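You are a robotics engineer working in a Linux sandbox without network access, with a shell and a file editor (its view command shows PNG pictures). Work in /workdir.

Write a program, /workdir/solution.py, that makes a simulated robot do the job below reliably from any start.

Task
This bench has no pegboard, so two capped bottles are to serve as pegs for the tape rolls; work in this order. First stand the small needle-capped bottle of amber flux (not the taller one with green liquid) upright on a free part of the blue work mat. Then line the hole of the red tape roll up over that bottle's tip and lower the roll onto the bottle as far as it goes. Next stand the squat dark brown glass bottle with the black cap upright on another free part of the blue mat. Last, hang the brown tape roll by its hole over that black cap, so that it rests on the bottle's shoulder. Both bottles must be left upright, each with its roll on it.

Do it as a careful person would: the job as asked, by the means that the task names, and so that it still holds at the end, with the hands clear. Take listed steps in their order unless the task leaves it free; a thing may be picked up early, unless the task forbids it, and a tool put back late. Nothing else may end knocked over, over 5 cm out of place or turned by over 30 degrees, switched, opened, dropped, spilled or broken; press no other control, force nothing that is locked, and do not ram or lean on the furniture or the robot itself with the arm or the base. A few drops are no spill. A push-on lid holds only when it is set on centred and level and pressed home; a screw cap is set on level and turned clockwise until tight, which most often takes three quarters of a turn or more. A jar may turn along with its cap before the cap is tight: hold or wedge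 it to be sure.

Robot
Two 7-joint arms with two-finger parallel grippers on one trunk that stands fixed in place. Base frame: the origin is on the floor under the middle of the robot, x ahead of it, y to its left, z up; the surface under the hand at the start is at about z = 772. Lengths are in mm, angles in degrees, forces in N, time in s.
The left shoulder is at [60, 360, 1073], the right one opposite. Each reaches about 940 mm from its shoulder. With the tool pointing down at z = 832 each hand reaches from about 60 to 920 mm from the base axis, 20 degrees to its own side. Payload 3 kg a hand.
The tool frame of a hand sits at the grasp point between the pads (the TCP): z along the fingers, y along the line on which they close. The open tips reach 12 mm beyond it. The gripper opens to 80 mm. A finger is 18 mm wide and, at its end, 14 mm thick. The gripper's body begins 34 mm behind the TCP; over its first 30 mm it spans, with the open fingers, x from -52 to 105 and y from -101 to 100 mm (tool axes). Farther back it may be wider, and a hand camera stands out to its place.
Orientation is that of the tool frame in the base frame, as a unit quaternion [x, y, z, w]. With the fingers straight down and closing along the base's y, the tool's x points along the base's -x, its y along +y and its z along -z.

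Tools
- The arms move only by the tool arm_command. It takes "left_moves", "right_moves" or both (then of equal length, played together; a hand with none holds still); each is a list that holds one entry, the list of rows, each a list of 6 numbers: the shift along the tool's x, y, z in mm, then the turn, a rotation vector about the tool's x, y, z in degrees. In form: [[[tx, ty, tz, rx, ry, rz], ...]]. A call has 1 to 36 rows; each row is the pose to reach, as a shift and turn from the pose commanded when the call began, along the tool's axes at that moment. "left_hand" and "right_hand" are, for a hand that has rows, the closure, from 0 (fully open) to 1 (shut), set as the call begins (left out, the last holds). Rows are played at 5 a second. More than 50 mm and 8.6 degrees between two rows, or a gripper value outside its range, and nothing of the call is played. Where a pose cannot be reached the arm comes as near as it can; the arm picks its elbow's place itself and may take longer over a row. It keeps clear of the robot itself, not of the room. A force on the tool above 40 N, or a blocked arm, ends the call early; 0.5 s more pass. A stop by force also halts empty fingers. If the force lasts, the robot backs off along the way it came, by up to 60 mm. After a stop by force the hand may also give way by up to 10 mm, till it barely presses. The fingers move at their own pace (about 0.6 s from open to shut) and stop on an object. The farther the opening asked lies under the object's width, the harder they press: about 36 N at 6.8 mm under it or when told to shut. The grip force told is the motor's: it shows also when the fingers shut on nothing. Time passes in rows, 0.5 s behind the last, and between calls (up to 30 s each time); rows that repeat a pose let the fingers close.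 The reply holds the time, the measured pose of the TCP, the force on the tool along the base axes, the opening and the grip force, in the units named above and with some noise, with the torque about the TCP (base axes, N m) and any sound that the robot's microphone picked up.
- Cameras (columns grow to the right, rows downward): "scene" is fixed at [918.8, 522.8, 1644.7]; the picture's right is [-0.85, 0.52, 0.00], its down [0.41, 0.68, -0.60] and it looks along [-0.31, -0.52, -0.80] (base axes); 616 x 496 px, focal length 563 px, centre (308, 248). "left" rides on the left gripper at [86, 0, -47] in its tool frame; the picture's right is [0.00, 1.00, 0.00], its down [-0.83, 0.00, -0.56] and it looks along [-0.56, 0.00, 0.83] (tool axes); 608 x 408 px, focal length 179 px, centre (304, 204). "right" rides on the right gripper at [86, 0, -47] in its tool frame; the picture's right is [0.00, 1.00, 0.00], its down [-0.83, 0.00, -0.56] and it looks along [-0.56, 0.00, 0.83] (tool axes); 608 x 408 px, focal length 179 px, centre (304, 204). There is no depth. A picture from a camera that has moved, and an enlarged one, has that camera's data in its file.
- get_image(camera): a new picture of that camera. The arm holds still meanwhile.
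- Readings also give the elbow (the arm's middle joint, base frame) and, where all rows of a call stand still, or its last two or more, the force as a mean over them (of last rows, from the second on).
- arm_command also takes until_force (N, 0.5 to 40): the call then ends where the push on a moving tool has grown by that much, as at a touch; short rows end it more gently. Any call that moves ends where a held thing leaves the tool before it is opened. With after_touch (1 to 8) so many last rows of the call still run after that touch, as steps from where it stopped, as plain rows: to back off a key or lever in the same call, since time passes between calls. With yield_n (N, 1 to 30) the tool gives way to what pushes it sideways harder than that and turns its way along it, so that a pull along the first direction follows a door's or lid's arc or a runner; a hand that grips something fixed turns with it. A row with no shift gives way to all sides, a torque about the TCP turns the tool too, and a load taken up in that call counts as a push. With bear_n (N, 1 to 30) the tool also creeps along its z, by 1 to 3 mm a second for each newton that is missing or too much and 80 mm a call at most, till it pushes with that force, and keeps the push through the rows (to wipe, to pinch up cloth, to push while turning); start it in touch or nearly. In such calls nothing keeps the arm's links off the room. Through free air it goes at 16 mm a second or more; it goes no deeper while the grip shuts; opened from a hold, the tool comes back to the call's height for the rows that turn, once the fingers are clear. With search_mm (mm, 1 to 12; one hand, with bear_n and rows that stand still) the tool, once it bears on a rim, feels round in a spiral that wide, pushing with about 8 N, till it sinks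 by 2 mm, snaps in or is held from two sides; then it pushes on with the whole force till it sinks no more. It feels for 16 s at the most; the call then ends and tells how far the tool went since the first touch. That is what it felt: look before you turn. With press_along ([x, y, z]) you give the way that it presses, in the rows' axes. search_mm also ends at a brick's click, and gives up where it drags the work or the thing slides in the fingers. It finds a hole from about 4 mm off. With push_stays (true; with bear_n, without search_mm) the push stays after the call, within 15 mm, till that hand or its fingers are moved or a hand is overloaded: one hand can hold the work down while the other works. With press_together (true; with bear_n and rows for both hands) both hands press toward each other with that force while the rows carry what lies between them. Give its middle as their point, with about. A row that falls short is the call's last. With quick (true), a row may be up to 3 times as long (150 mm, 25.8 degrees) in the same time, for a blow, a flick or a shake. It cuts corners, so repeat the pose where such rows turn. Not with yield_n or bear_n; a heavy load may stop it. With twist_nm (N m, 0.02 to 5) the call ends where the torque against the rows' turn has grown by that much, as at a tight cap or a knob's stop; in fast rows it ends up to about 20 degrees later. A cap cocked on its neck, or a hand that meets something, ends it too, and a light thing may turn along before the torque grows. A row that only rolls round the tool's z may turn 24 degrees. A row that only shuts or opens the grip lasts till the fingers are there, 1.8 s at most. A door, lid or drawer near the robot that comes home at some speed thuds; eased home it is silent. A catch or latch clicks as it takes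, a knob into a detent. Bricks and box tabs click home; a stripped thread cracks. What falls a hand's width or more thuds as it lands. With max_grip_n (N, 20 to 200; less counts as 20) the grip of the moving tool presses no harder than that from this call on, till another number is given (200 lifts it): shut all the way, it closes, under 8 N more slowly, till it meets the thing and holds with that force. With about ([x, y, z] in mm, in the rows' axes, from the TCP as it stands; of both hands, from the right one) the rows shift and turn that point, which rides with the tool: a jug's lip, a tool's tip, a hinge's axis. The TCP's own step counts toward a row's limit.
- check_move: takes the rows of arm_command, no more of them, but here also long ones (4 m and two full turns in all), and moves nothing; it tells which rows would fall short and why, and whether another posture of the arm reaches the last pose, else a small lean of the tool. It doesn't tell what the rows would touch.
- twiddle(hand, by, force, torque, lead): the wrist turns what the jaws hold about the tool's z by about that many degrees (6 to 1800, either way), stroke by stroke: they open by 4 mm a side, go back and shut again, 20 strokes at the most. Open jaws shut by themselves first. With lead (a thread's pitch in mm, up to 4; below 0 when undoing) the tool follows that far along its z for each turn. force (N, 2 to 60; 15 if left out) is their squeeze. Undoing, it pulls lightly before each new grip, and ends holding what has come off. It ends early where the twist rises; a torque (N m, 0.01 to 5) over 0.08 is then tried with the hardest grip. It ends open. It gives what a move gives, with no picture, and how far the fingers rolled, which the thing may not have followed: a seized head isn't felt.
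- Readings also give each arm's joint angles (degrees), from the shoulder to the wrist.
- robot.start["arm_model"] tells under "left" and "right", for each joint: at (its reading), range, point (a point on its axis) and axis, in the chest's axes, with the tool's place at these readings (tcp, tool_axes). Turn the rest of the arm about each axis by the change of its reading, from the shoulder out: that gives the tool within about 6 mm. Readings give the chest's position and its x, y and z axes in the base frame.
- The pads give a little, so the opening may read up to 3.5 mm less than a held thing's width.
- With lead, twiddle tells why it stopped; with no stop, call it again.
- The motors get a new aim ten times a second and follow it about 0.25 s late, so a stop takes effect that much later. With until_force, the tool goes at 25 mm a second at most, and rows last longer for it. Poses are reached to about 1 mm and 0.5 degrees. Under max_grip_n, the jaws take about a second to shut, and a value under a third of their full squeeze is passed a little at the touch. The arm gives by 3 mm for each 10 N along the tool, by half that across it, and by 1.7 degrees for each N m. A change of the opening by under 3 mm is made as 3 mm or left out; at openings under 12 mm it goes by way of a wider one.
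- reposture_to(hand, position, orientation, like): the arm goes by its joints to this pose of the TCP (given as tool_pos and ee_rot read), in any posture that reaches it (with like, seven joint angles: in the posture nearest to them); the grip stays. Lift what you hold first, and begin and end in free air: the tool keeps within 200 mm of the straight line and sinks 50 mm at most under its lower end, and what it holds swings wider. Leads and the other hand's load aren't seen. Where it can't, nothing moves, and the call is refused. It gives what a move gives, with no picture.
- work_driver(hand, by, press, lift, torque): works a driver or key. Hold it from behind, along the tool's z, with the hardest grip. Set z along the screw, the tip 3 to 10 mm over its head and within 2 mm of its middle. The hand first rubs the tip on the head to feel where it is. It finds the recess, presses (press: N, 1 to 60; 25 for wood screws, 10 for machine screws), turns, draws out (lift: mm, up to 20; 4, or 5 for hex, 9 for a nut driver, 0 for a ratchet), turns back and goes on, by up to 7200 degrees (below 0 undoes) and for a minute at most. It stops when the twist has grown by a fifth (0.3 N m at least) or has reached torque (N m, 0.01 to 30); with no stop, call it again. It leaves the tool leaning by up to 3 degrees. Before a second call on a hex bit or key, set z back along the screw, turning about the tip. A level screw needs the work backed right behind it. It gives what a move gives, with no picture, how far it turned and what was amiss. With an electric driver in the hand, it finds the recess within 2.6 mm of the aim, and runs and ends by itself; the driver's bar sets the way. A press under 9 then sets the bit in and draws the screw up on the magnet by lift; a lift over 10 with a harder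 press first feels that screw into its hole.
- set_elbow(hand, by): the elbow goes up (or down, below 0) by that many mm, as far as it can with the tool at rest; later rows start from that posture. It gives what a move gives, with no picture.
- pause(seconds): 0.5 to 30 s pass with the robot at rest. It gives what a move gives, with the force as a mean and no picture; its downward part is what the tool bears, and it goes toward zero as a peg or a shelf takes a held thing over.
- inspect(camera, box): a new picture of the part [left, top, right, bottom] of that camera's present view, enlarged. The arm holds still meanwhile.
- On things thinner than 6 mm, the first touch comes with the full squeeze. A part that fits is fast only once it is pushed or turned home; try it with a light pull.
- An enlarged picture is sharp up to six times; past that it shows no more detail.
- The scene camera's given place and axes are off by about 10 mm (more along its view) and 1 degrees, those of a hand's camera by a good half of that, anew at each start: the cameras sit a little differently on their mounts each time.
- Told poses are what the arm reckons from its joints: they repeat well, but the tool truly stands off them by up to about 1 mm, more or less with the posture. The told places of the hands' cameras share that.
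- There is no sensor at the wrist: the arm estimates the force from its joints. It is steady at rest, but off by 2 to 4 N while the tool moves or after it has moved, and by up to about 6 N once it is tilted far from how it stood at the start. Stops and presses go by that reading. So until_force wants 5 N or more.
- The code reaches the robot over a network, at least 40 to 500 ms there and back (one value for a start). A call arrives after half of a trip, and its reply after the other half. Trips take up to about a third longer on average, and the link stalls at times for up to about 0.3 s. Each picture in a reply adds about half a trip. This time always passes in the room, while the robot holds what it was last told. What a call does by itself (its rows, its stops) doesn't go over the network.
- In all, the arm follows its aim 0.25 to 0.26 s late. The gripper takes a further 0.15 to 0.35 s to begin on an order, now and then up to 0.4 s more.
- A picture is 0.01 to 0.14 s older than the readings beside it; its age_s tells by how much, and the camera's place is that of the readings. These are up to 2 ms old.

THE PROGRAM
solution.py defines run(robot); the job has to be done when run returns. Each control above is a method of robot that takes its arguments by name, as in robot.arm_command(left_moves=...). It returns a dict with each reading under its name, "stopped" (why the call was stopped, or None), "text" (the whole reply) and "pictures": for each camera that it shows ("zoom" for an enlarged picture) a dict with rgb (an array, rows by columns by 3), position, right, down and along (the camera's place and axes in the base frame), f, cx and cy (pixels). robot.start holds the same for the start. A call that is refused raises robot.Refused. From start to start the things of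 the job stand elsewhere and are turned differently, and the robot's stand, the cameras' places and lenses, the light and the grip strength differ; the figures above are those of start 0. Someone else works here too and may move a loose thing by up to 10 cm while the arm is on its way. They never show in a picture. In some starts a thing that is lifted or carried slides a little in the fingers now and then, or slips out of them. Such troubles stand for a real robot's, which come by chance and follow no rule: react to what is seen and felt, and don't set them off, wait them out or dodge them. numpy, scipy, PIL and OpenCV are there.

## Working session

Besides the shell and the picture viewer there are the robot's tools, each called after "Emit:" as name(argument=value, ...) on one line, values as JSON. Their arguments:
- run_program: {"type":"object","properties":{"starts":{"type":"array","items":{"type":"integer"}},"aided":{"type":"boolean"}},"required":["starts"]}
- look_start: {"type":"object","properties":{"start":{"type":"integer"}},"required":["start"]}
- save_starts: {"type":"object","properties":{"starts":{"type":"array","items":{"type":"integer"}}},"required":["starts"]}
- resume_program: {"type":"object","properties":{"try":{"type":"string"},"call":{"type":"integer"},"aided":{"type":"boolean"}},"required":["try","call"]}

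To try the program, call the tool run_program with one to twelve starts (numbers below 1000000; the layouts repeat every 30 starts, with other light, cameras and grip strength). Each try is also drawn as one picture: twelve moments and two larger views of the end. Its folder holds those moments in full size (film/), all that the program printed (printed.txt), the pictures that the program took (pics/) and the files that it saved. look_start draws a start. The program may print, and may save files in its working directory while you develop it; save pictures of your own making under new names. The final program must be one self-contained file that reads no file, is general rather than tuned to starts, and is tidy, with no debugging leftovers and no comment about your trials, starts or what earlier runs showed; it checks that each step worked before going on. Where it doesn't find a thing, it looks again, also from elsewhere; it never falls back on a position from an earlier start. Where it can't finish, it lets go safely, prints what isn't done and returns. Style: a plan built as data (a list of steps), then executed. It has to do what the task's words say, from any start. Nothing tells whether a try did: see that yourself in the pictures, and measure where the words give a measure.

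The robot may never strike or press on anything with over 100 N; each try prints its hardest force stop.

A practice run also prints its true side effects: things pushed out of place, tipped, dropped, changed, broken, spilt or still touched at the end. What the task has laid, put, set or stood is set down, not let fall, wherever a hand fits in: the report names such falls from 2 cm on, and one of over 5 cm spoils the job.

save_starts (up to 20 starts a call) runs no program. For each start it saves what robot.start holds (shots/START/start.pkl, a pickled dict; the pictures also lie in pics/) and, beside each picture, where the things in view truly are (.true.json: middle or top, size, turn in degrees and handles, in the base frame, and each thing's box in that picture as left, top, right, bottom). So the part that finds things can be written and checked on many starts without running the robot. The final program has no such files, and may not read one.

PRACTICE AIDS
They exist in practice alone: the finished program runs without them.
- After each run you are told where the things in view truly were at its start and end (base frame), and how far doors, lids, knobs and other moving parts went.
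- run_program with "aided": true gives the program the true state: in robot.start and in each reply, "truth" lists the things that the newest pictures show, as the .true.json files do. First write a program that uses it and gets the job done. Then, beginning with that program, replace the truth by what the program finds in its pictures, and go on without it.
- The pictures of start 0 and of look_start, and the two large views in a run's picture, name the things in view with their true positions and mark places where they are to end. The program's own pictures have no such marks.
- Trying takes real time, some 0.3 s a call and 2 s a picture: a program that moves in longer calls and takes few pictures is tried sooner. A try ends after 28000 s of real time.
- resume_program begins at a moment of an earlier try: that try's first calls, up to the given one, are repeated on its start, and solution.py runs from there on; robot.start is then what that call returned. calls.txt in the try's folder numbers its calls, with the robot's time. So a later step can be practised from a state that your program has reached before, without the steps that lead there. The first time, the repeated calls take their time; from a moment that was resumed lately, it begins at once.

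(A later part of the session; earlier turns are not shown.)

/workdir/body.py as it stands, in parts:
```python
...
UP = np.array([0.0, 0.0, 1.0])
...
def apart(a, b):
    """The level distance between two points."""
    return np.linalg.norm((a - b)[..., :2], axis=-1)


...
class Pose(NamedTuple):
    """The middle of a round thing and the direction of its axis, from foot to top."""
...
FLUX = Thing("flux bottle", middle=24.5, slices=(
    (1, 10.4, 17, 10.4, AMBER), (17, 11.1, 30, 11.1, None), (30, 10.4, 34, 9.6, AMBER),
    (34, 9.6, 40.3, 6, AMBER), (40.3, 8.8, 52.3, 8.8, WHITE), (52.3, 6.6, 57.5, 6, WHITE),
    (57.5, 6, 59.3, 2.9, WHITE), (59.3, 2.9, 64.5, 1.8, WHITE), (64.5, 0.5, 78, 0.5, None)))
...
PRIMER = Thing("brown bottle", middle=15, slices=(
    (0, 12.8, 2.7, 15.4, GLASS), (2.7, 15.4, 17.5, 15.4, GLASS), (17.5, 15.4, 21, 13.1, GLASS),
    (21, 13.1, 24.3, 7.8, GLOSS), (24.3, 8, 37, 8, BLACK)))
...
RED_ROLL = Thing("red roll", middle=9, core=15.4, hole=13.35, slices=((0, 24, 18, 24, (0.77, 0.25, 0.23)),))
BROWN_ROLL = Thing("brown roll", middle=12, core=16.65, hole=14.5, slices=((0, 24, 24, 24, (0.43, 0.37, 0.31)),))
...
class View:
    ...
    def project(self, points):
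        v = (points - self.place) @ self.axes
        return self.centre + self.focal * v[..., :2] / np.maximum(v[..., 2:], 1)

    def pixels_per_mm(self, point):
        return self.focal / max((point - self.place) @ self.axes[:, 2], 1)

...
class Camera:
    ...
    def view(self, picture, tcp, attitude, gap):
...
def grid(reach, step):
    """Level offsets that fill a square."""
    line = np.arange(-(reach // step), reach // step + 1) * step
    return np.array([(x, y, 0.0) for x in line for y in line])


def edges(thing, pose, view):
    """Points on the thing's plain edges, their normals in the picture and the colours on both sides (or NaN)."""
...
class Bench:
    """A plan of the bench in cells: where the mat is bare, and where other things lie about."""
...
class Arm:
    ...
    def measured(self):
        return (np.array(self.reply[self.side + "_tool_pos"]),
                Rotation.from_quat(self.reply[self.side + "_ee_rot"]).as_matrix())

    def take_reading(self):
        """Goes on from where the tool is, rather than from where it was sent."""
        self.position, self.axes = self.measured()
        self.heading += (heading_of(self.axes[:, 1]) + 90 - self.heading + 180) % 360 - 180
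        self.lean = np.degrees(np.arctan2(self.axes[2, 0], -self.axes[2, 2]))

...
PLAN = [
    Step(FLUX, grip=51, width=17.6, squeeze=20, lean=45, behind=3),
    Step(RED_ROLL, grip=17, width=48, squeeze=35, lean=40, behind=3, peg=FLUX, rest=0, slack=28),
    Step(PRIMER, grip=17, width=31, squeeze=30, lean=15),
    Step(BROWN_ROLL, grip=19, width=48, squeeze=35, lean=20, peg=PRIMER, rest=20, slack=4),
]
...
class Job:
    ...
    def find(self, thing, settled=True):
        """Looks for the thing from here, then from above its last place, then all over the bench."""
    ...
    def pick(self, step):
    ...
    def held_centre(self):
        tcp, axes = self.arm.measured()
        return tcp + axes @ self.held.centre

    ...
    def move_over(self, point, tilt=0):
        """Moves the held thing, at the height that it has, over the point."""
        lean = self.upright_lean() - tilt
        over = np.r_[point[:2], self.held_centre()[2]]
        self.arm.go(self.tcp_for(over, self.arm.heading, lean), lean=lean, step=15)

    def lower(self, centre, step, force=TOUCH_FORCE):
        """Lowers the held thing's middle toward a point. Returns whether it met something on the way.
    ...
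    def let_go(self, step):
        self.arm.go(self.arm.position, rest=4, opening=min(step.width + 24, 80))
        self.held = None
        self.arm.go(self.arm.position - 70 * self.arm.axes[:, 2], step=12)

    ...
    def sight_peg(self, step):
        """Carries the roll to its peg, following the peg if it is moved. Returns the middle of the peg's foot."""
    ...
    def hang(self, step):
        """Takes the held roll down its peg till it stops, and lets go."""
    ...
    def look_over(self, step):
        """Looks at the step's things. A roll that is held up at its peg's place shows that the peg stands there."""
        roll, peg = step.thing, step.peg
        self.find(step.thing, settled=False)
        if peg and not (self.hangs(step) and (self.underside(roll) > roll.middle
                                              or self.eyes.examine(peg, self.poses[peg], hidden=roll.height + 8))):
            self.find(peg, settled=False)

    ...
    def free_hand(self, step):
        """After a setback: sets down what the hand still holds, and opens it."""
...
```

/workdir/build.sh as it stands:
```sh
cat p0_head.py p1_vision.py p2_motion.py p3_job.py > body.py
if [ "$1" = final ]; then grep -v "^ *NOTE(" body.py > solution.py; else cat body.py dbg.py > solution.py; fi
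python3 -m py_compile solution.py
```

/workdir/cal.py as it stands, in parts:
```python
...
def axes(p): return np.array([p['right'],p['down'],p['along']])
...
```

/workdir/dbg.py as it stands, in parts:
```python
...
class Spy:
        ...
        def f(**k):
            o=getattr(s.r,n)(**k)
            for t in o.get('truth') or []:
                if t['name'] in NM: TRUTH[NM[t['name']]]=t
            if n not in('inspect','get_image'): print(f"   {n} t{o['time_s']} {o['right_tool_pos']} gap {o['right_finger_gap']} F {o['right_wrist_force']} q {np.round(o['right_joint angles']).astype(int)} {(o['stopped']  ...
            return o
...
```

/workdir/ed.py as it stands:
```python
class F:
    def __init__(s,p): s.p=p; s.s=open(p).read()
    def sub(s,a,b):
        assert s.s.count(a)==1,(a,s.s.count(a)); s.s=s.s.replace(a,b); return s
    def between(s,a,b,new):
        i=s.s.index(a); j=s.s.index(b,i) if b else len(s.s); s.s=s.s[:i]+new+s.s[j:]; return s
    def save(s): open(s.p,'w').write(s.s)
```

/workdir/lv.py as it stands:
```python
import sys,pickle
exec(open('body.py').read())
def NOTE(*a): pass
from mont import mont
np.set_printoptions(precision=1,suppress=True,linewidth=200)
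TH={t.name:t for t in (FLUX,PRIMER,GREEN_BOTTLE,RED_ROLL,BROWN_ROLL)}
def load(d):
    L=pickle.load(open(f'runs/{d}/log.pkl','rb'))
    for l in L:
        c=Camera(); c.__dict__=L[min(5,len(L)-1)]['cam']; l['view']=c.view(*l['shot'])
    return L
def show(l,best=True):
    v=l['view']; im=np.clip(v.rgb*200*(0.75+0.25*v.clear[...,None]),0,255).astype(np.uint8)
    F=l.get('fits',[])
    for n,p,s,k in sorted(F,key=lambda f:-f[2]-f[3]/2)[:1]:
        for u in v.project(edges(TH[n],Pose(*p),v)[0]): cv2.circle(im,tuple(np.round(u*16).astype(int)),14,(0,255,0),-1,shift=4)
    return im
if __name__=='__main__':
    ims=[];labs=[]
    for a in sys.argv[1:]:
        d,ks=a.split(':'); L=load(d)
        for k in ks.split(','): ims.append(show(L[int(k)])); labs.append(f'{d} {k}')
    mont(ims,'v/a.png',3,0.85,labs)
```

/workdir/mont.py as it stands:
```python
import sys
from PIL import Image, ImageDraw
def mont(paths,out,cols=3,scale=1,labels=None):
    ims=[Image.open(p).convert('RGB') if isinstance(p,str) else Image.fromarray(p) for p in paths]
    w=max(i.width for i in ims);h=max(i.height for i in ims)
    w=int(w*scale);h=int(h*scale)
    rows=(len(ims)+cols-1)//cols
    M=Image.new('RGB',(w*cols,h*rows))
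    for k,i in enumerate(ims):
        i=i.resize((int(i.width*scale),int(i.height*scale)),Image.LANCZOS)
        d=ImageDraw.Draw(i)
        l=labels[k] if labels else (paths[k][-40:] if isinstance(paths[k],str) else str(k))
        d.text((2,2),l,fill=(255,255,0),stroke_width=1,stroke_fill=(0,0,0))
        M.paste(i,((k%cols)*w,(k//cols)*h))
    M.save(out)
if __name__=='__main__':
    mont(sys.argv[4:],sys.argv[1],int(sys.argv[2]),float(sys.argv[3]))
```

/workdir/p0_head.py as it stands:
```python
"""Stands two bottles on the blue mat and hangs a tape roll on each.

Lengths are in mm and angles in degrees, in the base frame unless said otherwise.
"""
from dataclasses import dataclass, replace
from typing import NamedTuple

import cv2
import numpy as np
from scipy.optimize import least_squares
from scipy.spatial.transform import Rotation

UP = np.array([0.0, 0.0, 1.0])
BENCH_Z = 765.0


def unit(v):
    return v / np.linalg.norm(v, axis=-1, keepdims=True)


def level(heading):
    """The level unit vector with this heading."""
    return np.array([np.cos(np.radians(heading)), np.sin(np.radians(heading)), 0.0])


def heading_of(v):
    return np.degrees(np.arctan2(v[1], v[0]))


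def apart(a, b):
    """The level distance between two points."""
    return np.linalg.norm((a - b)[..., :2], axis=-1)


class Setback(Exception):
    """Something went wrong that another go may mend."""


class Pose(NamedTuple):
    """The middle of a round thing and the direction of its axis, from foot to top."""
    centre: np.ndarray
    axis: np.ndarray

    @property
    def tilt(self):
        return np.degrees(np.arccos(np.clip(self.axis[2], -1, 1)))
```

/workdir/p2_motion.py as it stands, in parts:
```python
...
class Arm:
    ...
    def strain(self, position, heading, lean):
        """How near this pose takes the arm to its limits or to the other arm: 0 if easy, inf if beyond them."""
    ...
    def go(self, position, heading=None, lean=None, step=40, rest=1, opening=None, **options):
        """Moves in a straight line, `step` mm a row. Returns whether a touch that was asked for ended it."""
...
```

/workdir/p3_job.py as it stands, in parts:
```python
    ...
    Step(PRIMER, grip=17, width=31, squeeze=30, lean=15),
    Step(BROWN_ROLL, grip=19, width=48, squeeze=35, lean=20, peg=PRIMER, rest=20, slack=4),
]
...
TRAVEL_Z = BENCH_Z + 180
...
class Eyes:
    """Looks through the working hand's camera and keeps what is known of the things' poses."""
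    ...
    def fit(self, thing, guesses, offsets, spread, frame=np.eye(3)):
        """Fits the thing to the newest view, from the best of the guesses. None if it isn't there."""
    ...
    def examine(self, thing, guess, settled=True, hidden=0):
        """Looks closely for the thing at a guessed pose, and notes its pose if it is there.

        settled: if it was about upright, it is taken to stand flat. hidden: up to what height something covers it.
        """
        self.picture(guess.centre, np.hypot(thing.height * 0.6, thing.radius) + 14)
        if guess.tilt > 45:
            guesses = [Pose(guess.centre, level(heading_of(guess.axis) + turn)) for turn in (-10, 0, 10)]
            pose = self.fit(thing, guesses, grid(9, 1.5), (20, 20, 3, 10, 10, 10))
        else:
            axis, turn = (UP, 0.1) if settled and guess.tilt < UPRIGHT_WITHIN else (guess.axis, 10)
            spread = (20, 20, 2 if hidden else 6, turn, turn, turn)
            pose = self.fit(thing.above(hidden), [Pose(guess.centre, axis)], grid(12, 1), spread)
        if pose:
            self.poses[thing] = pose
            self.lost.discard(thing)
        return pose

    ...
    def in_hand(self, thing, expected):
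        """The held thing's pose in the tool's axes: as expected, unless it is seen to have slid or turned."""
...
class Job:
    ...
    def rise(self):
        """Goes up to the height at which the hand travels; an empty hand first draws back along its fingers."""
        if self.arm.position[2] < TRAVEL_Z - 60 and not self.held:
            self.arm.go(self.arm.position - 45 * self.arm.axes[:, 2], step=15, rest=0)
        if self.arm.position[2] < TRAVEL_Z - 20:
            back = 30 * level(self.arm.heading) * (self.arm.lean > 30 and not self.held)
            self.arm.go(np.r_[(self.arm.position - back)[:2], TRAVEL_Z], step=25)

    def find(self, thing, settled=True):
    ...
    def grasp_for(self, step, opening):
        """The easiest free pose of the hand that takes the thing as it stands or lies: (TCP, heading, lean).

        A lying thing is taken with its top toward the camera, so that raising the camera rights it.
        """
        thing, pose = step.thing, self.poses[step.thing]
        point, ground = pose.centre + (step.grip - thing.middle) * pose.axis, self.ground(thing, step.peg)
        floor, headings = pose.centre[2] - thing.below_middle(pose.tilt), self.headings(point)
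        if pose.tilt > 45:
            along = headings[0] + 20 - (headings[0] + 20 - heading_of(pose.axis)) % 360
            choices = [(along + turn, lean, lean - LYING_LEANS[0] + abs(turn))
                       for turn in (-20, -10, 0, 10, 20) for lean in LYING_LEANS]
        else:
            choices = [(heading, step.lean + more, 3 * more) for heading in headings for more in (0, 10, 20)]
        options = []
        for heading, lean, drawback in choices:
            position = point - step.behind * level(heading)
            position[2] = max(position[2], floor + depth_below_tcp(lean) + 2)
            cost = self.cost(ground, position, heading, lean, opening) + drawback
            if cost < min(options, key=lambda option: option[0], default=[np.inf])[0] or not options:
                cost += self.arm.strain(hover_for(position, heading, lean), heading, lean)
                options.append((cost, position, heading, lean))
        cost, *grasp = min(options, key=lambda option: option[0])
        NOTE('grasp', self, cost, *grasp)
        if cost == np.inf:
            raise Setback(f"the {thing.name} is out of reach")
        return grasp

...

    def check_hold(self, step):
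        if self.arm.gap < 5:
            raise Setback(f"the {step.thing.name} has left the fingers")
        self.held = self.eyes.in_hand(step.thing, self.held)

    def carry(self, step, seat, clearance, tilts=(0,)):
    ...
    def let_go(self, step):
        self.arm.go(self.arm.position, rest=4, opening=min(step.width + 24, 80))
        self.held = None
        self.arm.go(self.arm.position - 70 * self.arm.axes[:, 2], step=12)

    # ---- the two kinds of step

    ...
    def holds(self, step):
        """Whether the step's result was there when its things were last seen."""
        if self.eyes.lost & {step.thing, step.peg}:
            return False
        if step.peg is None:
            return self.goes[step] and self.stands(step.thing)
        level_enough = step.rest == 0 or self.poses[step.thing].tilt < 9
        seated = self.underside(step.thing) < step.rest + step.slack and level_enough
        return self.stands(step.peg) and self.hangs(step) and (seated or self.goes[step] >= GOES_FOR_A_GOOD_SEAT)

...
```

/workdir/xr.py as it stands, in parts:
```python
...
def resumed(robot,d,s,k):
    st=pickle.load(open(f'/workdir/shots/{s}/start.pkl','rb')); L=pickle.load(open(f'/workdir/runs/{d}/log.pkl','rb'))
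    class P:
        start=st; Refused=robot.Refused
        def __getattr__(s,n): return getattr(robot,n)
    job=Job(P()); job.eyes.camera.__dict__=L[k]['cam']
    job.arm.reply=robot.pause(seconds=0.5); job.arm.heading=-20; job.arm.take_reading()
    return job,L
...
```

```bash
cd /workdir && for s in 15 17 18; do grep -B9 -A3 -m1 " floor " runs/024_start$s/dbg.txt | sed -E 's/ q \[[^]]*\]//; s/: the force on the tool changed.*//' | cut -c1-150; echo; done; sed -n '/step hang the red/,/carry/p' runs/024_start15/dbg.txt | head -32 | sed -E 's/: the force on the tool changed.*//' | cut -c1-170
```

```text
69 [8] h-0 l45 fit flux bottle [569.6 212.  832.4] tilt 39.8 sup 0.28 like 0.56 err [-22.4  -0.  -13.6] ttilt 1
69 [8] h-0 l45 fit flux bottle [578.9 212.5 849.2] tilt 34.9 sup 0.23 like 0.48 err [-13.1   0.5   3.2] ttilt 1
69 [9] h-0 l45 bare 1.0
   arm_command t72.5 [637.6, 211.8, 871.2] gap 16.7 F [-0.1, -0.7, 0.4]  
72 [10] h-0 l45 fit flux bottle [637.4 211.3 843. ] tilt 1.6 sup 0.64 like 0.66 err [ 0.4 -0.7 -3. ] ttilt 1
   arm_command t74.2 [641.0, 212.6, 871.7] gap 16.7 F [-0.4, -2.1, 1.2]  
   arm_command t76.8 [641.1, 212.2, 829.4] gap 16.7 F [0.2, -2.2, 0.4]  
   arm_command t80.5 [641.0, 212.9, 813.0] gap 16.7 F [1.4, -1.7, 1.9] stopped in row 15 (right hand)
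   arm_command t82.1 [641.0, 212.9, 813.0] gap 16.7 F [1.1, -1.6, 1.7] stopped in row 4 (right hand)
82 [10] h-0 l43 floor 760.3668953362771
   arm_command t84.3 [641.0, 212.9, 813.0] gap 41.7 F [1.3, -1.5, 1.4]  
   arm_command t86.5 [593.1, 213.5, 863.3] gap 41.7 F [0.9, -0.4, 0.0]  
86 [11] h-0 l43 fit flux bottle [640.3 212.9 787.4] tilt 1.2 sup 0.75 like 0.80 err [ 0.3 -0.1  0.4] ttilt 0

70 [8] h-0 l45 fit flux bottle [575.4 210.7 837.6] tilt 36.9 sup 0.20 like 0.38 err [-17.6  -1.3  -7.4] ttilt 2
70 [8] h-0 l45 fit flux bottle [584.2 211.  837.7] tilt 20.0 sup 0.22 like 0.30 err [-8.8 -1.  -7.3] ttilt 2
70 [9] h-0 l45 bare 1.0
   arm_command t73.4 [638.1, 211.1, 870.6] gap 16.7 F [1.1, 0.3, -1.8]  
73 [10] h-0 l45 fit flux bottle [638.8 210.7 838.8] tilt 3.3 sup 0.61 like 0.64 err [-0.2 -1.3 -5.2] ttilt 2
   arm_command t75.0 [641.4, 211.8, 870.2] gap 16.7 F [0.9, 0.2, -2.4]  
   arm_command t77.5 [640.9, 212.4, 832.4] gap 16.7 F [-0.2, -1.1, -1.0]  
   arm_command t81.6 [640.9, 212.6, 813.9] gap 16.7 F [-0.2, -0.4, -1.0] stopped in row 17 (right hand)
   arm_command t83.2 [640.7, 212.7, 813.9] gap 16.7 F [-0.1, -0.4, -1.3] stopped in row 4 (right hand)
83 [10] h-0 l42 floor 757.5703759566869
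   arm_command t85.4 [640.7, 212.7, 813.9] gap 41.7 F [-0.1, -0.4, -1.9]  
   arm_command t87.6 [593.1, 212.7, 865.4] gap 41.7 F [1.6, 0.2, -1.1]  
88 [11] h-0 l42 fit flux bottle [640.5 212.8 785.9] tilt 0.2 sup 0.73 like 0.86 err [ 0.5 -0.2 -1.1] ttilt 0

67 [8] h0 l45 fit flux bottle [564.2 211.7 846.2] tilt 35.4 sup 0.21 like 0.45 err [-14.8  -1.3  -1.8] ttilt 2
67 [8] h0 l45 fit flux bottle [569.3 210.8 840.1] tilt 18.2 sup 0.18 like 0.35 err [-9.7 -2.2 -7.9] ttilt 2
67 [9] h0 l45 bare 1.0
   arm_command t69.2 [622.7, 212.1, 875.7] gap 16.7 F [-2.0, -1.1, -1.6]  
69 [10] h0 l45 fit flux bottle [624.3 212.3 844.8] tilt 3.2 sup 0.57 like 0.64 err [ 0.3 -0.7 -4.2] ttilt 2
   arm_command t70.7 [625.2, 212.7, 877.6] gap 16.7 F [-0.5, -0.7, -0.8]  
   arm_command t73.3 [623.3, 211.7, 831.0] gap 16.7 F [-0.6, -1.0, 0.1]  
   arm_command t77.0 [624.0, 211.9, 815.0] gap 16.7 F [0.0, -0.8, 0.9] stopped in row 15 (right hand)
   arm_command t78.5 [624.0, 211.6, 815.0] gap 16.7 F [-0.8, -1.6, 1.3] stopped in row 4 (right hand)
78 [10] h0 l41 floor 759.559779124763
   arm_command t80.6 [624.0, 211.7, 815.0] gap 41.7 F [-0.5, -1.3, 0.6]  
   arm_command t82.7 [577.4, 211.3, 867.6] gap 41.7 F [0.5, -0.9, -1.3]  
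83 [11] h0 l41 fit flux bottle [623.4 211.5 788.9] tilt 2.0 sup 0.67 like 0.81 err [ 0.4 -0.5  1.9] ttilt 0

86 [11] h-0 l43 step hang the red roll on the flux bottle
86 [11] h-0 l43 grasp 8.979541904056806 [446.  183.6 782. ] -50.62313314977012 40
   arm_command t88.9 [562.7, 213.5, 896.1] gap 41.7 F [1.2, -1.7, 2.4] q [ 48  42   6  89 -68  40 -77]  
   arm_command t90.5 [532.2, 214.0, 944.7] gap 41.7 F [0.3, -2.2, 1.3] q [ 49  35   8  95 -65  43 -78]  
   reposture_to t92.7 [372.8, 273.2, 920.1] gap 41.7 F [0.1, 0.7, -0.4] q [ 72  54   1  59 -33  91 -50]  
93 [12] h-51 l40 fit red roll [443.2 182.6 770.3] tilt 0.0 sup 0.97 like 0.95 err [ 0.2 -0.4  1.3] ttilt 0
   arm_command t95.0 [416.2, 214.8, 823.9] gap 79.7 F [-0.1, -1.2, -0.8] q [ 67  53   0  76 -36  76 -46]  
95 [13] h-51 l40 fit red roll [431.8 170.4 770.2] tilt 0.0 sup 0.03 like 0.00 err [-73.2 -70.6   1.2] ttilt 0
95 [13] h-51 l40 grasp 10.572513537356286 [441.3 184.9 778.3] -50.22816326657925 40
   arm_command t97.5 [397.3, 236.5, 858.6] gap 79.7 F [1.3, 0.6, 1.0] q [ 69  52   1  71 -35  81 -47]  
   arm_command t99.3 [378.9, 260.1, 945.4] gap 79.7 F [0.2, 0.1, 0.4] q [ 71  50   2  63 -34  92 -50]  
   reposture_to t100.4 [366.8, 273.7, 916.1] gap 79.7 F [0.9, -1.0, 1.2] q [ 72  54   2  60 -34  91 -49]  
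100 [14] h-50 l40 fit red roll [431.3 170.6 769.9] tilt 0.0 sup 0.03 like 0.00 err [-73.7 -70.4   0.9] ttilt 0
100 [16] h-50 l40 fit red roll [505.8 240.7 770.1] tilt 0.6 sup 0.96 like 0.94 err [ 0.8 -0.3  1.1] ttilt 0
100 [16] h-50 l40 grasp 5.373273378829883 [503.3 242.5 778.1] -36.57671819017978 40
   arm_command t105.2 [352.6, 290.4, 937.5] gap 79.7 F [-0.9, 1.9, 0.7] q [ 53  67  52  48 -74 111 -42]  
   arm_command t107.4 [352.7, 290.3, 937.7] gap 79.7 F [-0.1, 1.4, 1.0] q [ 53  67  52  48 -74 111 -42]  
   arm_command t109.6 [352.8, 290.3, 937.9] gap 71.7 F [-1.4, 0.4, -0.2] q [ 53  68  52  48 -74 111 -42]  
   arm_command t110.6 [352.8, 290.3, 937.9] gap 71.7 F [-1.5, 0.5, -0.2] q [ 53  68  52  48 -74 111 -42]  
111 [16] h-50 l40 step hang the red roll on the flux bottle
111 [16] h-50 l40 grasp 5.373273378829883 [503.3 242.5 778.1] -36.57671819017978 40
   reposture_to t113.5 [410.6, 311.5, 916.6] gap 71.7 F [0.0, -0.2, 0.3] q [ 71  61   1  49 -38  86 -63]  
114 [17] h-37 l40 fit red roll [505.6 240.7 770.2] tilt 0.0 sup 0.96 like 0.95 err [ 0.6 -0.3  1.2] ttilt 0
   arm_command t115.8 [472.3, 265.0, 823.9] gap 79.7 F [0.5, -1.0, -0.1] q [ 66  62  -1  61 -41  72 -60]  
116 [18] h-37 l40 fit red roll [505.8 241.  770.2] tilt 0.0 sup 0.99 like 0.95 err [0.8 0.  1.2] ttilt 0
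   arm_command t119.8 [503.3, 242.0, 777.5] gap 79.7 F [0.8, 0.9, 1.1] q [ 63  66  -2  60 -42  68 -60]  
120 [19] h-37 l40 fit red roll [506.  240.9 770.1] tilt 0.0 sup 0.96 like 0.84 err [ 1.  -0.1  1.1] ttilt 0
   arm_command t123.2 [503.2, 242.0, 777.4] gap 45.9 F [0.9, 0.9, 1.1] q [ 63  66  -2  60 -42  68 -60]  
123 [19] h-37 l40 carry [640.3 212.9 760.4] 11.73872628266183 0 [593.9 200.8 866.7  14.6  40.4]
```

```bash
cd /workdir && cat xr.py | head -60; for d in runs/02[0234]_start*; do echo -n "$(basename $d) "; awk '/ step hang the brown/{f=1} f&&/ down /{printf "%s | ", substr($0,index($0,"down")); g=1} g&&/fit brown roll/{printf "%s ; ", substr($0,index($0,"tilt"),9) " true" $NF; g=0}' $d/dbg.txt; echo; done
```

```text
def NOTE(*a): pass
import pickle
np.set_printoptions(precision=1,suppress=True,linewidth=200)
def resumed(robot,d,s,k):
    st=pickle.load(open(f'/workdir/shots/{s}/start.pkl','rb')); L=pickle.load(open(f'/workdir/runs/{d}/log.pkl','rb'))
    class P:
        start=st; Refused=robot.Refused
        def __getattr__(s,n): return getattr(robot,n)
    job=Job(P()); job.eyes.camera.__dict__=L[k]['cam']
    job.arm.reply=robot.pause(seconds=0.5); job.arm.heading=-20; job.arm.take_reading()
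    return job,L
def tru(job,robot):
    o=robot.get_image(camera='right'); return [(t['name'][:6],t['centre'],t['tilt'],t['yaw']) for t in o['truth'] if t['name'] in('flux bottle','double sided tape roll')]
020_start3 down [-0.2  0.  -1.2] | tilt 0.2  true0 ; 
020_start4 down [-0.1 -0.2 -1.9] | tilt 0.3  true0 ; 
020_start5 down [ 0.3  0.2 -1.2] | tilt 0.3  true0 ; 
020_start7 down [-0.3  0.4 -0.8] | tilt 0.5  true0 ; 
020_start8 down [-0.  -0.1 -1.6] | tilt 0.1  true0 ; 
020_start9 down [-0.2  0.3  0.2] | tilt 4.0  true4 ; 
022_start10 down [0.3 0.2 1.2] | tilt 3.0  true3 ; 
022_start11 down [-0.   0.6  1.8] | tilt 7.7  true8 ; 
022_start12 down [-0.4  0.2 -0.7] | tilt 0.4  true0 ; 
022_start13 down [-0.1  0.3  0.3] | tilt 1.2  true1 ; 
022_start14 down [-0.2 -0.3 -1.1] | tilt 2.1  true2 ; 
022_start15 down [-0.   0.2  2.3] | tilt 0.6  true1 ; 
023_start13 down [-0.1 -0.2 -0.1] | tilt 0.2  true0 ; 
023_start14 down [-0.1 -0.1 -0.4] | tilt 0.2  true0 ; 
023_start15 down [-0.2  0.3 -0.3] | tilt 0.3  true0 ; 
023_start16 down [0.1 0.7 0.2] | tilt 0.2  true0 ; 
024_start15 down [0.3 0.4 2.9] | tilt 10.4 true18 ; down [-0.2  1.4  6.2] | tilt 7.1  true16 ; 
024_start16 down [-0.1  0.3  2.5] | tilt 0.8  true1 ; 
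024_start17 down [ 0.1 -0.6  3.9] | tilt 0.2  true0 ; 
024_start18 down [-0.3  0.3  3.3] | tilt 0.3  true0 ; 
```

```bash
cd /workdir
python3 lv.py 024_start17:7,8,10,11 024_start15:8,10; grep -n "\[8\]\|\[10\]" runs/024_start17/dbg.txt | cut -c1-140
```

```text
24:70 [8] h-0 l45 fit flux bottle [594.4 211.7 845. ] tilt 0.9 sup 0.32 like 0.14 err [ 1.4 -0.3  0. ] ttilt 2
25:70 [8] h-0 l45 fit flux bottle [576.7 211.2 839.5] tilt 33.6 sup 0.21 like 0.34 err [-16.3  -0.8  -5.5] ttilt 2
26:70 [8] h-0 l45 fit flux bottle [575.4 210.7 837.6] tilt 36.9 sup 0.20 like 0.38 err [-17.6  -1.3  -7.4] ttilt 2
27:70 [8] h-0 l45 fit flux bottle [584.2 211.  837.7] tilt 20.0 sup 0.22 like 0.30 err [-8.8 -1.  -7.3] ttilt 2
30:73 [10] h-0 l45 fit flux bottle [638.8 210.7 838.8] tilt 3.3 sup 0.61 like 0.64 err [-0.2 -1.3 -5.2] ttilt 2
35:83 [10] h-0 l42 floor 757.5703759566869
```

View /workdir/v/a.png

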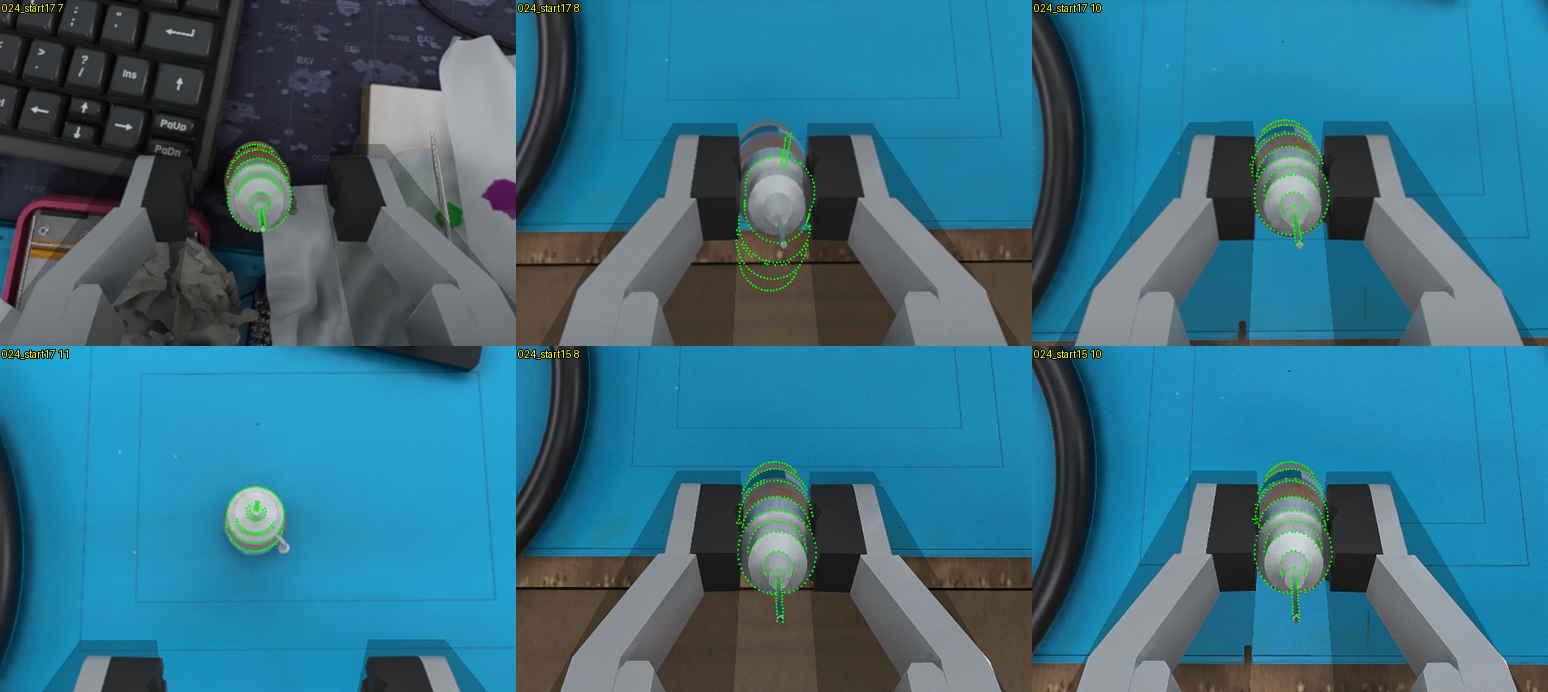

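```bash
cd /workdir && cat > tv10.py <<'E'
from lv import *
import glob
ims=[];labs=[]
for d,k in (('024_start15',10),('024_start16',10),('024_start15',20),('024_start18',15),('024_start15',6),('024_start15',11)):
    L=load(d); l=L[k]; v=l['view']; T=l['truth']['flux bottle']
    F=[f for f in l.get('fits',[]) if f[0]=='flux bottle']
    if not F: print(d,k,[f[0] for f in l.get('fits',[])]); continue
    p=Pose(*max(F,key=lambda f:f[2]+f[3]/2)[1]); print(d,k,p.centre-T['centre'],v.pixels_per_mm(p.centre))
    c=v.project(p.centre+20*UP); h=int(v.pixels_per_mm(p.centre)*34); z=600/(2*h)
    M=np.array([[z,0,300-z*c[0]],[0,z,300-z*c[1]]])
    im=cv2.warpAffine(np.clip(v.rgb*200,0,255).astype(np.uint8),M,(600,600),flags=cv2.INTER_CUBIC)
    for u in v.project(edges(FLUX,p,v)[0]): cv2.circle(im,tuple(np.round((M@np.r_[u,1])*16).astype(int)),16,(0,255,0),-1,shift=4)
    ims.append(im); labs.append(f'{d} {k}')
mont(ims,'v/a.png',3,0.85,labs)
E
grep -n "fit flux" runs/024_start18/dbg.txt runs/024_start15/dbg.txt | cut -c1-170 | grep -v "sup 0.[0-3]"; python3 tv10.py
```

```text
runs/024_start18/dbg.txt:15:50 [5] h6 l45 fit flux bottle [883.7 -39.7 788. ] tilt 0.0 sup 0.72 like 0.83 err [1.7 0.3 2. ] ttilt 0
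runs/024_start18/dbg.txt:17:53 [6] h6 l45 fit flux bottle [883.2 -40.3 787.3] tilt 0.0 sup 0.73 like 0.86 err [ 1.2 -0.3  1.3] ttilt 0
runs/024_start18/dbg.txt:19:56 [7] h6 l45 fit flux bottle [882.7 -40.6 786.4] tilt 0.0 sup 0.65 like 0.72 err [ 0.7 -0.6  0.4] ttilt 0
runs/024_start18/dbg.txt:30:69 [10] h0 l45 fit flux bottle [624.3 212.3 844.8] tilt 3.2 sup 0.57 like 0.64 err [ 0.3 -0.7 -4.2] ttilt 2
runs/024_start18/dbg.txt:38:83 [11] h0 l41 fit flux bottle [623.4 211.5 788.9] tilt 2.0 sup 0.67 like 0.81 err [ 0.4 -0.5  1.9] ttilt 0
runs/024_start18/dbg.txt:54:101 [16] h15 l40 fit flux bottle [623.7 212.9 787.7] tilt 0.0 sup 0.64 like 0.81 err [0.7 0.9 0.7] ttilt 0
runs/024_start18/dbg.txt:82:139 [19] h20 l40 fit flux bottle [623.9 212.7 788.5] tilt 0.0 sup 0.66 like 0.55 err [0.9 0.7 1.5] ttilt 0
runs/024_start18/dbg.txt:137:205 [35] h-8 l20 fit flux bottle [624.6 211.2 789.4] tilt 0.0 sup 0.68 like 0.48 err [ 1.6 -0.8  2.4] ttilt 0
runs/024_start15/dbg.txt:15:52 [5] h6 l45 fit flux bottle [883.8 -40.4 786.8] tilt 0.0 sup 0.76 like 0.82 err [ 1.8 -0.4  0.8] ttilt 0
runs/024_start15/dbg.txt:17:54 [6] h6 l45 fit flux bottle [883.4 -40.4 785.2] tilt 0.0 sup 0.81 like 0.86 err [ 1.4 -0.4 -0.8] ttilt 0
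runs/024_start15/dbg.txt:19:58 [7] h6 l45 fit flux bottle [882.7 -40.6 785.3] tilt 0.0 sup 0.71 like 0.70 err [ 0.7 -0.6 -0.7] ttilt 0
runs/024_start15/dbg.txt:24:69 [8] h-0 l45 fit flux bottle [592.3 212.2 844.1] tilt 1.5 sup 0.63 like 0.12 err [ 0.3  0.2 -1.9] ttilt 1
runs/024_start15/dbg.txt:30:72 [10] h-0 l45 fit flux bottle [637.4 211.3 843. ] tilt 1.6 sup 0.64 like 0.66 err [ 0.4 -0.7 -3. ] ttilt 1
runs/024_start15/dbg.txt:38:86 [11] h-0 l43 fit flux bottle [640.3 212.9 787.4] tilt 1.2 sup 0.75 like 0.80 err [ 0.3 -0.1  0.4] ttilt 0
runs/024_start15/dbg.txt:71:127 [21] h15 l40 fit flux bottle [640.9 212.8 785.1] tilt 0.0 sup 0.81 like 0.85 err [ 0.9 -0.2 -1.9] ttilt 0
runs/024_start15/dbg.txt:91:159 [24] h25 l41 fit flux bottle [640.6 212.7 786.5] tilt 0.0 sup 0.72 like 0.60 err [ 1.6 -0.3 -0.5] ttilt 0
runs/024_start15/dbg.txt:179:272 [47] h-7 l21 fit flux bottle [640.7 212.2 788.1] tilt 0.0 sup 0.66 like 0.47 err [ 1.7 -0.8  1.1] ttilt 0
024_start15 10 [ 0.4 -0.7 -3. ] 3.9289159568762804
024_start16 10 [-0.8 -1.1 -4. ] 3.8971917334565545
024_start15 20 ['red roll']
024_start18 15 ['red roll']
024_start15 6 [ 1.4 -0.4 -0.8] 3.251009353087157
024_start15 11 [ 0.3 -0.1  0.4] 3.25258160108835
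```

View /workdir/v/a.png

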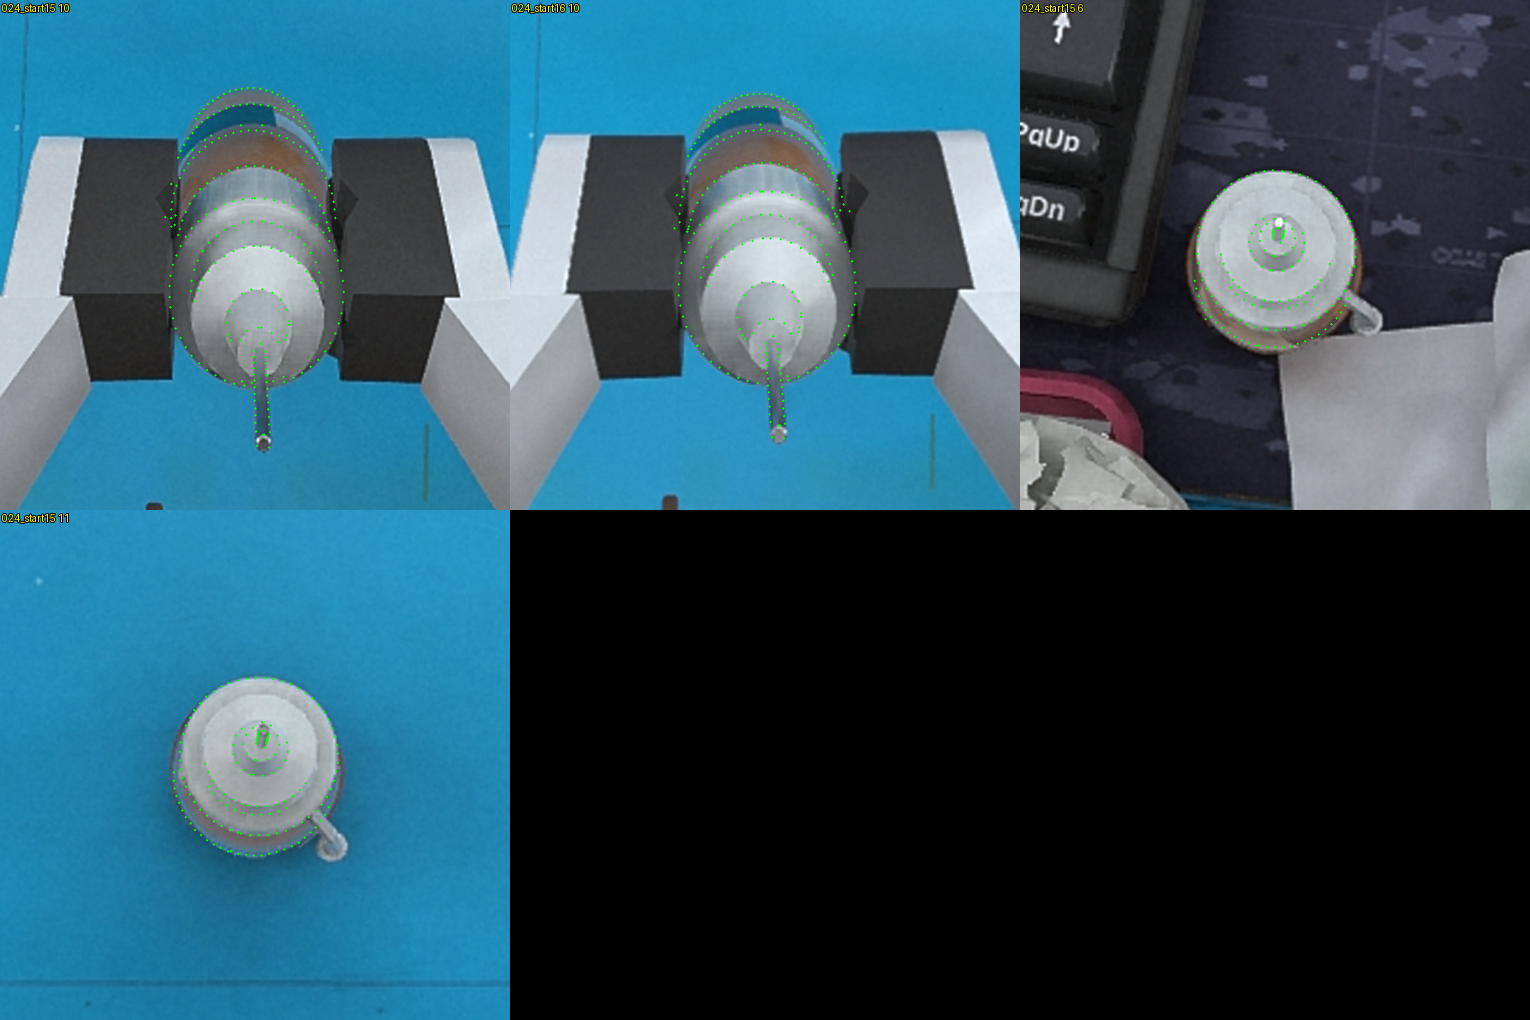

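```bash
cd /workdir && cp p3_job.py p3_v4.py && cp p2_motion.py p2_v4.py && python3 - <<'E'
from ed import F
f=F('p3_job.py')
f.sub('''        self.held = self.eyes.in_hand(step.thing, self.held)
''','''        seen = self.eyes.in_hand(step.thing, self.held)
        if step.peg or np.linalg.norm(seen.centre - self.held.centre) > 6 or seen.axis @ self.held.axis < 0.996:
            self.held = seen
''')
f.sub('''    def check_hold(self, step):
''','''    def check_hold(self, step):
        """Notes how the thing now sits in the fingers; for a bottle, seen end on, only a plain change counts."""
''')
f.sub('''            pose = self.fit(thing.above(hidden), [Pose(guess.centre, axis)], grid(12, 1), spread)
''','''            pose = self.fit(thing.above(hidden), [Pose(guess.centre, axis)], grid(12, 1), spread)
            for _ in range(3):
                if pose and pose.axis @ axis < 0.998:
                    axis, pose = pose.axis, self.fit(thing.above(hidden), [pose], grid(3, 1), spread) or pose
''')
f.sub('''            choices = [(heading, step.lean + more, 3 * more) for heading in headings for more in (0, 10, 20)]
''','''            choices = [(heading, step.lean + more - pose.tilt_toward(heading),
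                        3 * more + 4 * abs(pose.tilt_toward(heading + 90)))
                       for heading in headings for more in (0, 10, 20)]
''')
f.sub('''        A lying thing is taken with its top toward the camera, so that raising the camera rights it.
''','''        A tilted thing is taken so that a change of lean rights it, a lying one with its top toward the camera.
''')
f.sub('''        if self.arm.position[2] < TRAVEL_Z - 20:
            back = 30 * level(self.arm.heading) * (self.arm.lean > 30 and not self.held)
            self.arm.go(np.r_[(self.arm.position - back)[:2], TRAVEL_Z], step=25)
''','''        if self.arm.position[2] < TRAVEL_Z - 40:
            above, heading, lean = np.r_[self.arm.position[:2], TRAVEL_Z], self.arm.heading, self.arm.lean
            back = above - 30 * level(heading)
            draws_back = lean > 30 and not self.held and self.arm.strain(back, heading, lean) < np.inf
            self.arm.go(back if draws_back else above, step=25)
''')
f.sub('''        self.held = None
        self.arm.go(self.arm.position - 70 * self.arm.axes[:, 2], step=12)
''','''        self.held = None
        if self.arm.position[2] < TRAVEL_Z - 60:
            self.arm.go(self.arm.position - 70 * self.arm.axes[:, 2], step=12)
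''')
f.sub('''        level_enough = step.rest == 0 or self.poses[step.thing].tilt < 9
''','''        level_enough = step.rest == 0 or self.poses[step.thing].tilt < 10
''')
f.sub("rest=20, slack=4)","rest=20, slack=5)")
f.save()
F('p0_head.py').sub('''        return np.degrees(np.arccos(np.clip(self.axis[2], -1, 1)))
''','''        return np.degrees(np.arccos(np.clip(self.axis[2], -1, 1)))

    def tilt_toward(self, heading):
        return np.degrees(np.arctan2(self.axis @ level(heading), self.axis[2]))
''').save()
E
sh build.sh; cat > tv11.py <<'E'
from lv import *
import lv
L=load('024_start15')
class A: pass
for k,c in ((38,(636.2,88.7,795)),(45,(636,89.6,798.5))):
    e=Eyes(None,A()); e.view=L[k]['view']; e.picture=lambda *a:None
    p=e.examine(BROWN_ROLL,Pose(np.array(c),UP),settled=False); print(k,p.centre,p.tilt,L[k]['truth']['brown roll']['centre'],L[k]['truth']['brown roll']['tilt'])
E
python3 tv11.py; head -5 runs/024_start15/calls.txt; grep -n " 22[0-9]\.\|^ *22[0-9]" runs/024_start15/calls.txt | head
```

```text
38 [639.7  90.8 792.7] 17.627824641740396 [639.0, 91.0, 793.0] 18
45 [638.6  91.5 791.9] 16.14963029283937 [638.0, 92.0, 792.0] 16
1 2.8 s arm_command
2 7.4 s arm_command
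3 7.7 s get_image
4 10.5 s arm_command
5 10.8 s get_image
111:111 221.1 s arm_command
112:112 221.4 s inspect
113:113 222.8 s arm_command
114:114 224.2 s arm_command
115:115 226.2 s arm_command
116:116 228.4 s arm_command
```

```bash
cd /workdir && cat > x5.py <<'E'
def run(robot):
    job,L=resumed(robot,'024_start15',15,37); arm=job.arm; eyes=job.eyes; step=PLAN[3]
    class C: pass
    eyes.bench=Bench([eyes.camera.view(*l['shot']) for l in L[:5]]); eyes.floor=762.8
    eyes.bench.clutter[apart(eyes.bench.cells,np.array([635,88,0]))<90]=0
    job.poses[PRIMER]=Pose(np.array([635.9,88.3,777.8]),UP); job.poses[FLUX]=Pose(np.array([640.,213,787]),UP); job.poses[RED_ROLL]=Pose(np.array([639.,211,772]),UP)
    tcp,axes=arm.measured(); job.held=Pose((np.array([636.1,87.3,820.8])-tcp)@axes,UP@axes)
    def truth():
        o=robot.inspect(camera='right',box=[150,100,450,300]); T={t['name']:t for t in o['truth']}
        return T.get('heat tape roll'),T.get('primer bottle')
    def bear(seat,n,rows):
        down=(-UP@arm.axes).tolist()
        arm.reply=robot.arm_command(right_moves=[rows],bear_n=n,press_along=down,about=job.held.centre.tolist()); arm.take_reading()
    trials=[(m,d) for d in (0,120,240) for m in 'ACBD']
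    for m,d in trials:
      try:
        foot=job.sight_peg(step); seat=foot+32*UP+1.3*level(d)
        job.move_over(seat); job.check_hold(step); job.move_over(seat)
        job.lower(seat+17*UP,5,10); job.lower(seat+6*UP,2) or job.lower(seat-10*UP,1)
        h0=job.held_centre()-seat+1.3*level(d); up=UP@arm.axes
        if m=='B': arm.take_reading(); arm.go(arm.position-8*UP,step=1,rest=0,until_force=12)
        if m=='C': bear(seat,5,[[0,0,0,*(up*a)] for a in (0,3,6,9,12,9,6,3,0,-3,-6,-9,-12,-9,-6,-3,0,0)])
        if m=='D': bear(seat,4,[[*((1.6*(1-k/32))*level(k*36)@arm.axes),0,0,0] for k in range(33)]+[[0]*6]*2)
        h1=job.held_centre()-seat+1.3*level(d)
        job.poses[BROWN_ROLL]=Pose(job.held_centre(),UP); job.let_go(step); job.find(BROWN_ROLL,settled=False)
        r,b=truth(); print(m,d,h0,h1,'tilt',r['tilt'],round(job.poses[BROWN_ROLL].tilt),r['centre'],b['centre'],b['tilt'],flush=True)
        job.pick(step)
      except Setback as e:
        print('SB',e); job.free_hand(step); job.look_over(step); job.pick(step)
    job.hang(step)
E
cat body.py xr.py x5.py > solution.py; python3 -m py_compile solution.py
```

```text
(no output)
```

Emit:
resume_program(try="024_start15", call=112, aided=true)

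```text
start 15: the program crashed; ended at 418 s after 142 calls; force stops 0; side effects: none; picture: runs/025_start15/film.png
truly, at the start (base frame, mm): flux bottle middle [882.0, -40.0, 786.0], turned -115.0 degrees; silicone work mat middle [700.0, 150.0, 763.0], turned -90.0 degrees; double sided tape roll middle [443.0, 183.0, 769.0], turned -169.0 degrees; primer bottle middle [410.0, -150.0, 775.0], turned -90.0 degrees; heat tape roll middle [351.0, -5.0, 772.0], turned 46.0 degrees; left mouse button middle [682.0, -239.0, 797.0], slid to -0.0 (shut 0.0, open 1.0); right mouse button middle [680.0, -213.0, 797.0], slid to -0.0 (shut 0.0, open 1.0); computer mouse middle [655.0, -227.0, 792.0], turned 4.0 degrees; mouse pad middle [748.0, -254.0, 774.0], turned -89.0 degrees; phone back cover middle [803.0, -227.0, 781.0], turned -94.0 degrees; iron cord middle [821.0, -397.0, 785.0]; glue remover middle [754.0, -124.0, 788.0], turned 9.0 degrees; solder mask syringe middle [860.0, -318.0, 784.0], turned 28.0 degrees; bottle cap middle [410.0, -150.0, 790.0], turned -90.0 degrees; bottle cap middle [912.0, -387.0, 832.0], turned -130.0 degrees; tweezers middle [893.0, -341.0, 775.0], turned -4.0 degrees
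truly, at the end (base frame, mm): flux bottle middle [640.0, 213.0, 787.0], turned -137.0 degrees; silicone work mat middle [700.0, 150.0, 763.0], turned -90.0 degrees; double sided tape roll middle [638.0, 212.0, 772.0], turned -109.0 degrees; primer bottle middle [635.0, 91.0, 778.0], turned -51.0 degrees; heat tape roll middle [639.0, 93.0, 793.0], turned 49.0 degrees; bottle cap middle [635.0, 91.0, 793.0], turned -51.0 degrees; needle cap middle [637.0, 210.0, 814.0], turned -137.0 degrees; magnet pin middle [722.0, 147.0, 776.0], turned -86.0 degrees; tweezer leg middle [713.0, 74.0, 767.0], turned to -0.0 degrees (shut 0.0, open 5.0); tweezers middle [709.0, 67.0, 767.0], turned -159.0 degrees; opening card middle [680.0, 16.0, 764.0], turned -20.0 degrees; magnet pin middle [759.0, 121.0, 776.0], turned -86.0 degrees; phone mainboard middle [761.0, 148.0, 776.0], turned -86.0 degrees; magnet pin middle [761.0, 175.0, 776.0], turned -86.0 degrees; magnet pin middle [788.0, 123.0, 776.0], turned -86.0 degrees; board holder plate middle [787.0, 143.0, 769.0], turned -105.0 degrees
truly, parts that move: left mouse button slides from 0 (shut) to 1 (open) mm: -0 at the start, -0 to -0 on the way, -0 at the end; right mouse button slides from 0 (shut) to 1 (open) mm: -0 at the start, -0 to -0 on the way, -0 at the end; tweezer leg turns from 0 (shut) to 5 (open) degrees: -0 at the start, -0 to -0 on the way, -0 at the end; remover rod turns from 0 (shut) to 360 (open) degrees: 0 at the start, 0 to 0 on the way, 0 at the end; pgdn key slides from 0 (shut) to 2 (open) mm: -0 at the start, -0 to -0 on the way, -0 at the end; pgup key slides from 0 (shut) to 2 (open) mm: -0 at the start, -0 to -0 on the way, -0 at the end; right key slides from 0 (shut) to 2 (open) mm: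 -0 at the start, -0 to -0 on the way, -0 at the end; rshift key slides from 0 (shut) to 2 (open) mm: -0 at the start, -0 to -0 on the way, -0 at the end
A 0 [1.3 1.  0.3] [1.3 1.  0.3] tilt 8 8 [638.0, 89.0, 794.0] [635.0, 89.0, 778.0] 0
C 0 [0.8 0.4 0.7] [1.  2.8 0.6] tilt 18 10 [640.0, 91.0, 793.0] [635.0, 91.0, 778.0] 0
B 0 [0.7 0.2 0.2] [0.5 0.  0.2] tilt 18 3 [639.0, 93.0, 793.0] [635.0, 91.0, 778.0] 0
SB the fingers did not get around the brown roll
Traceback (most recent call last):
  File "solution.py", line 1176, in run
    job.pick(step)
    ~~~~~~~~^^^^^^
  File "solution.py", line 847, in pick
    raise Setback(f"the fingers did not get around the {step.thing.name}")
<run_path>.Setback: the fingers did not get around the brown roll

During handling of the above exception, another exception occurred:

Traceback (most recent call last):
  File "solution.py", line 1178, in run
    print('SB',e); job.free_hand(step); job.look_over(step); job.pick(step)
                                                             ~~~~~~~~^^^^^^
  File "solution.py", line 847, in pick
    raise Setback(f"the fingers did not get around the {step.thing.name}")
<run_path>.Setback: the fingers did not get around the brown roll
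```

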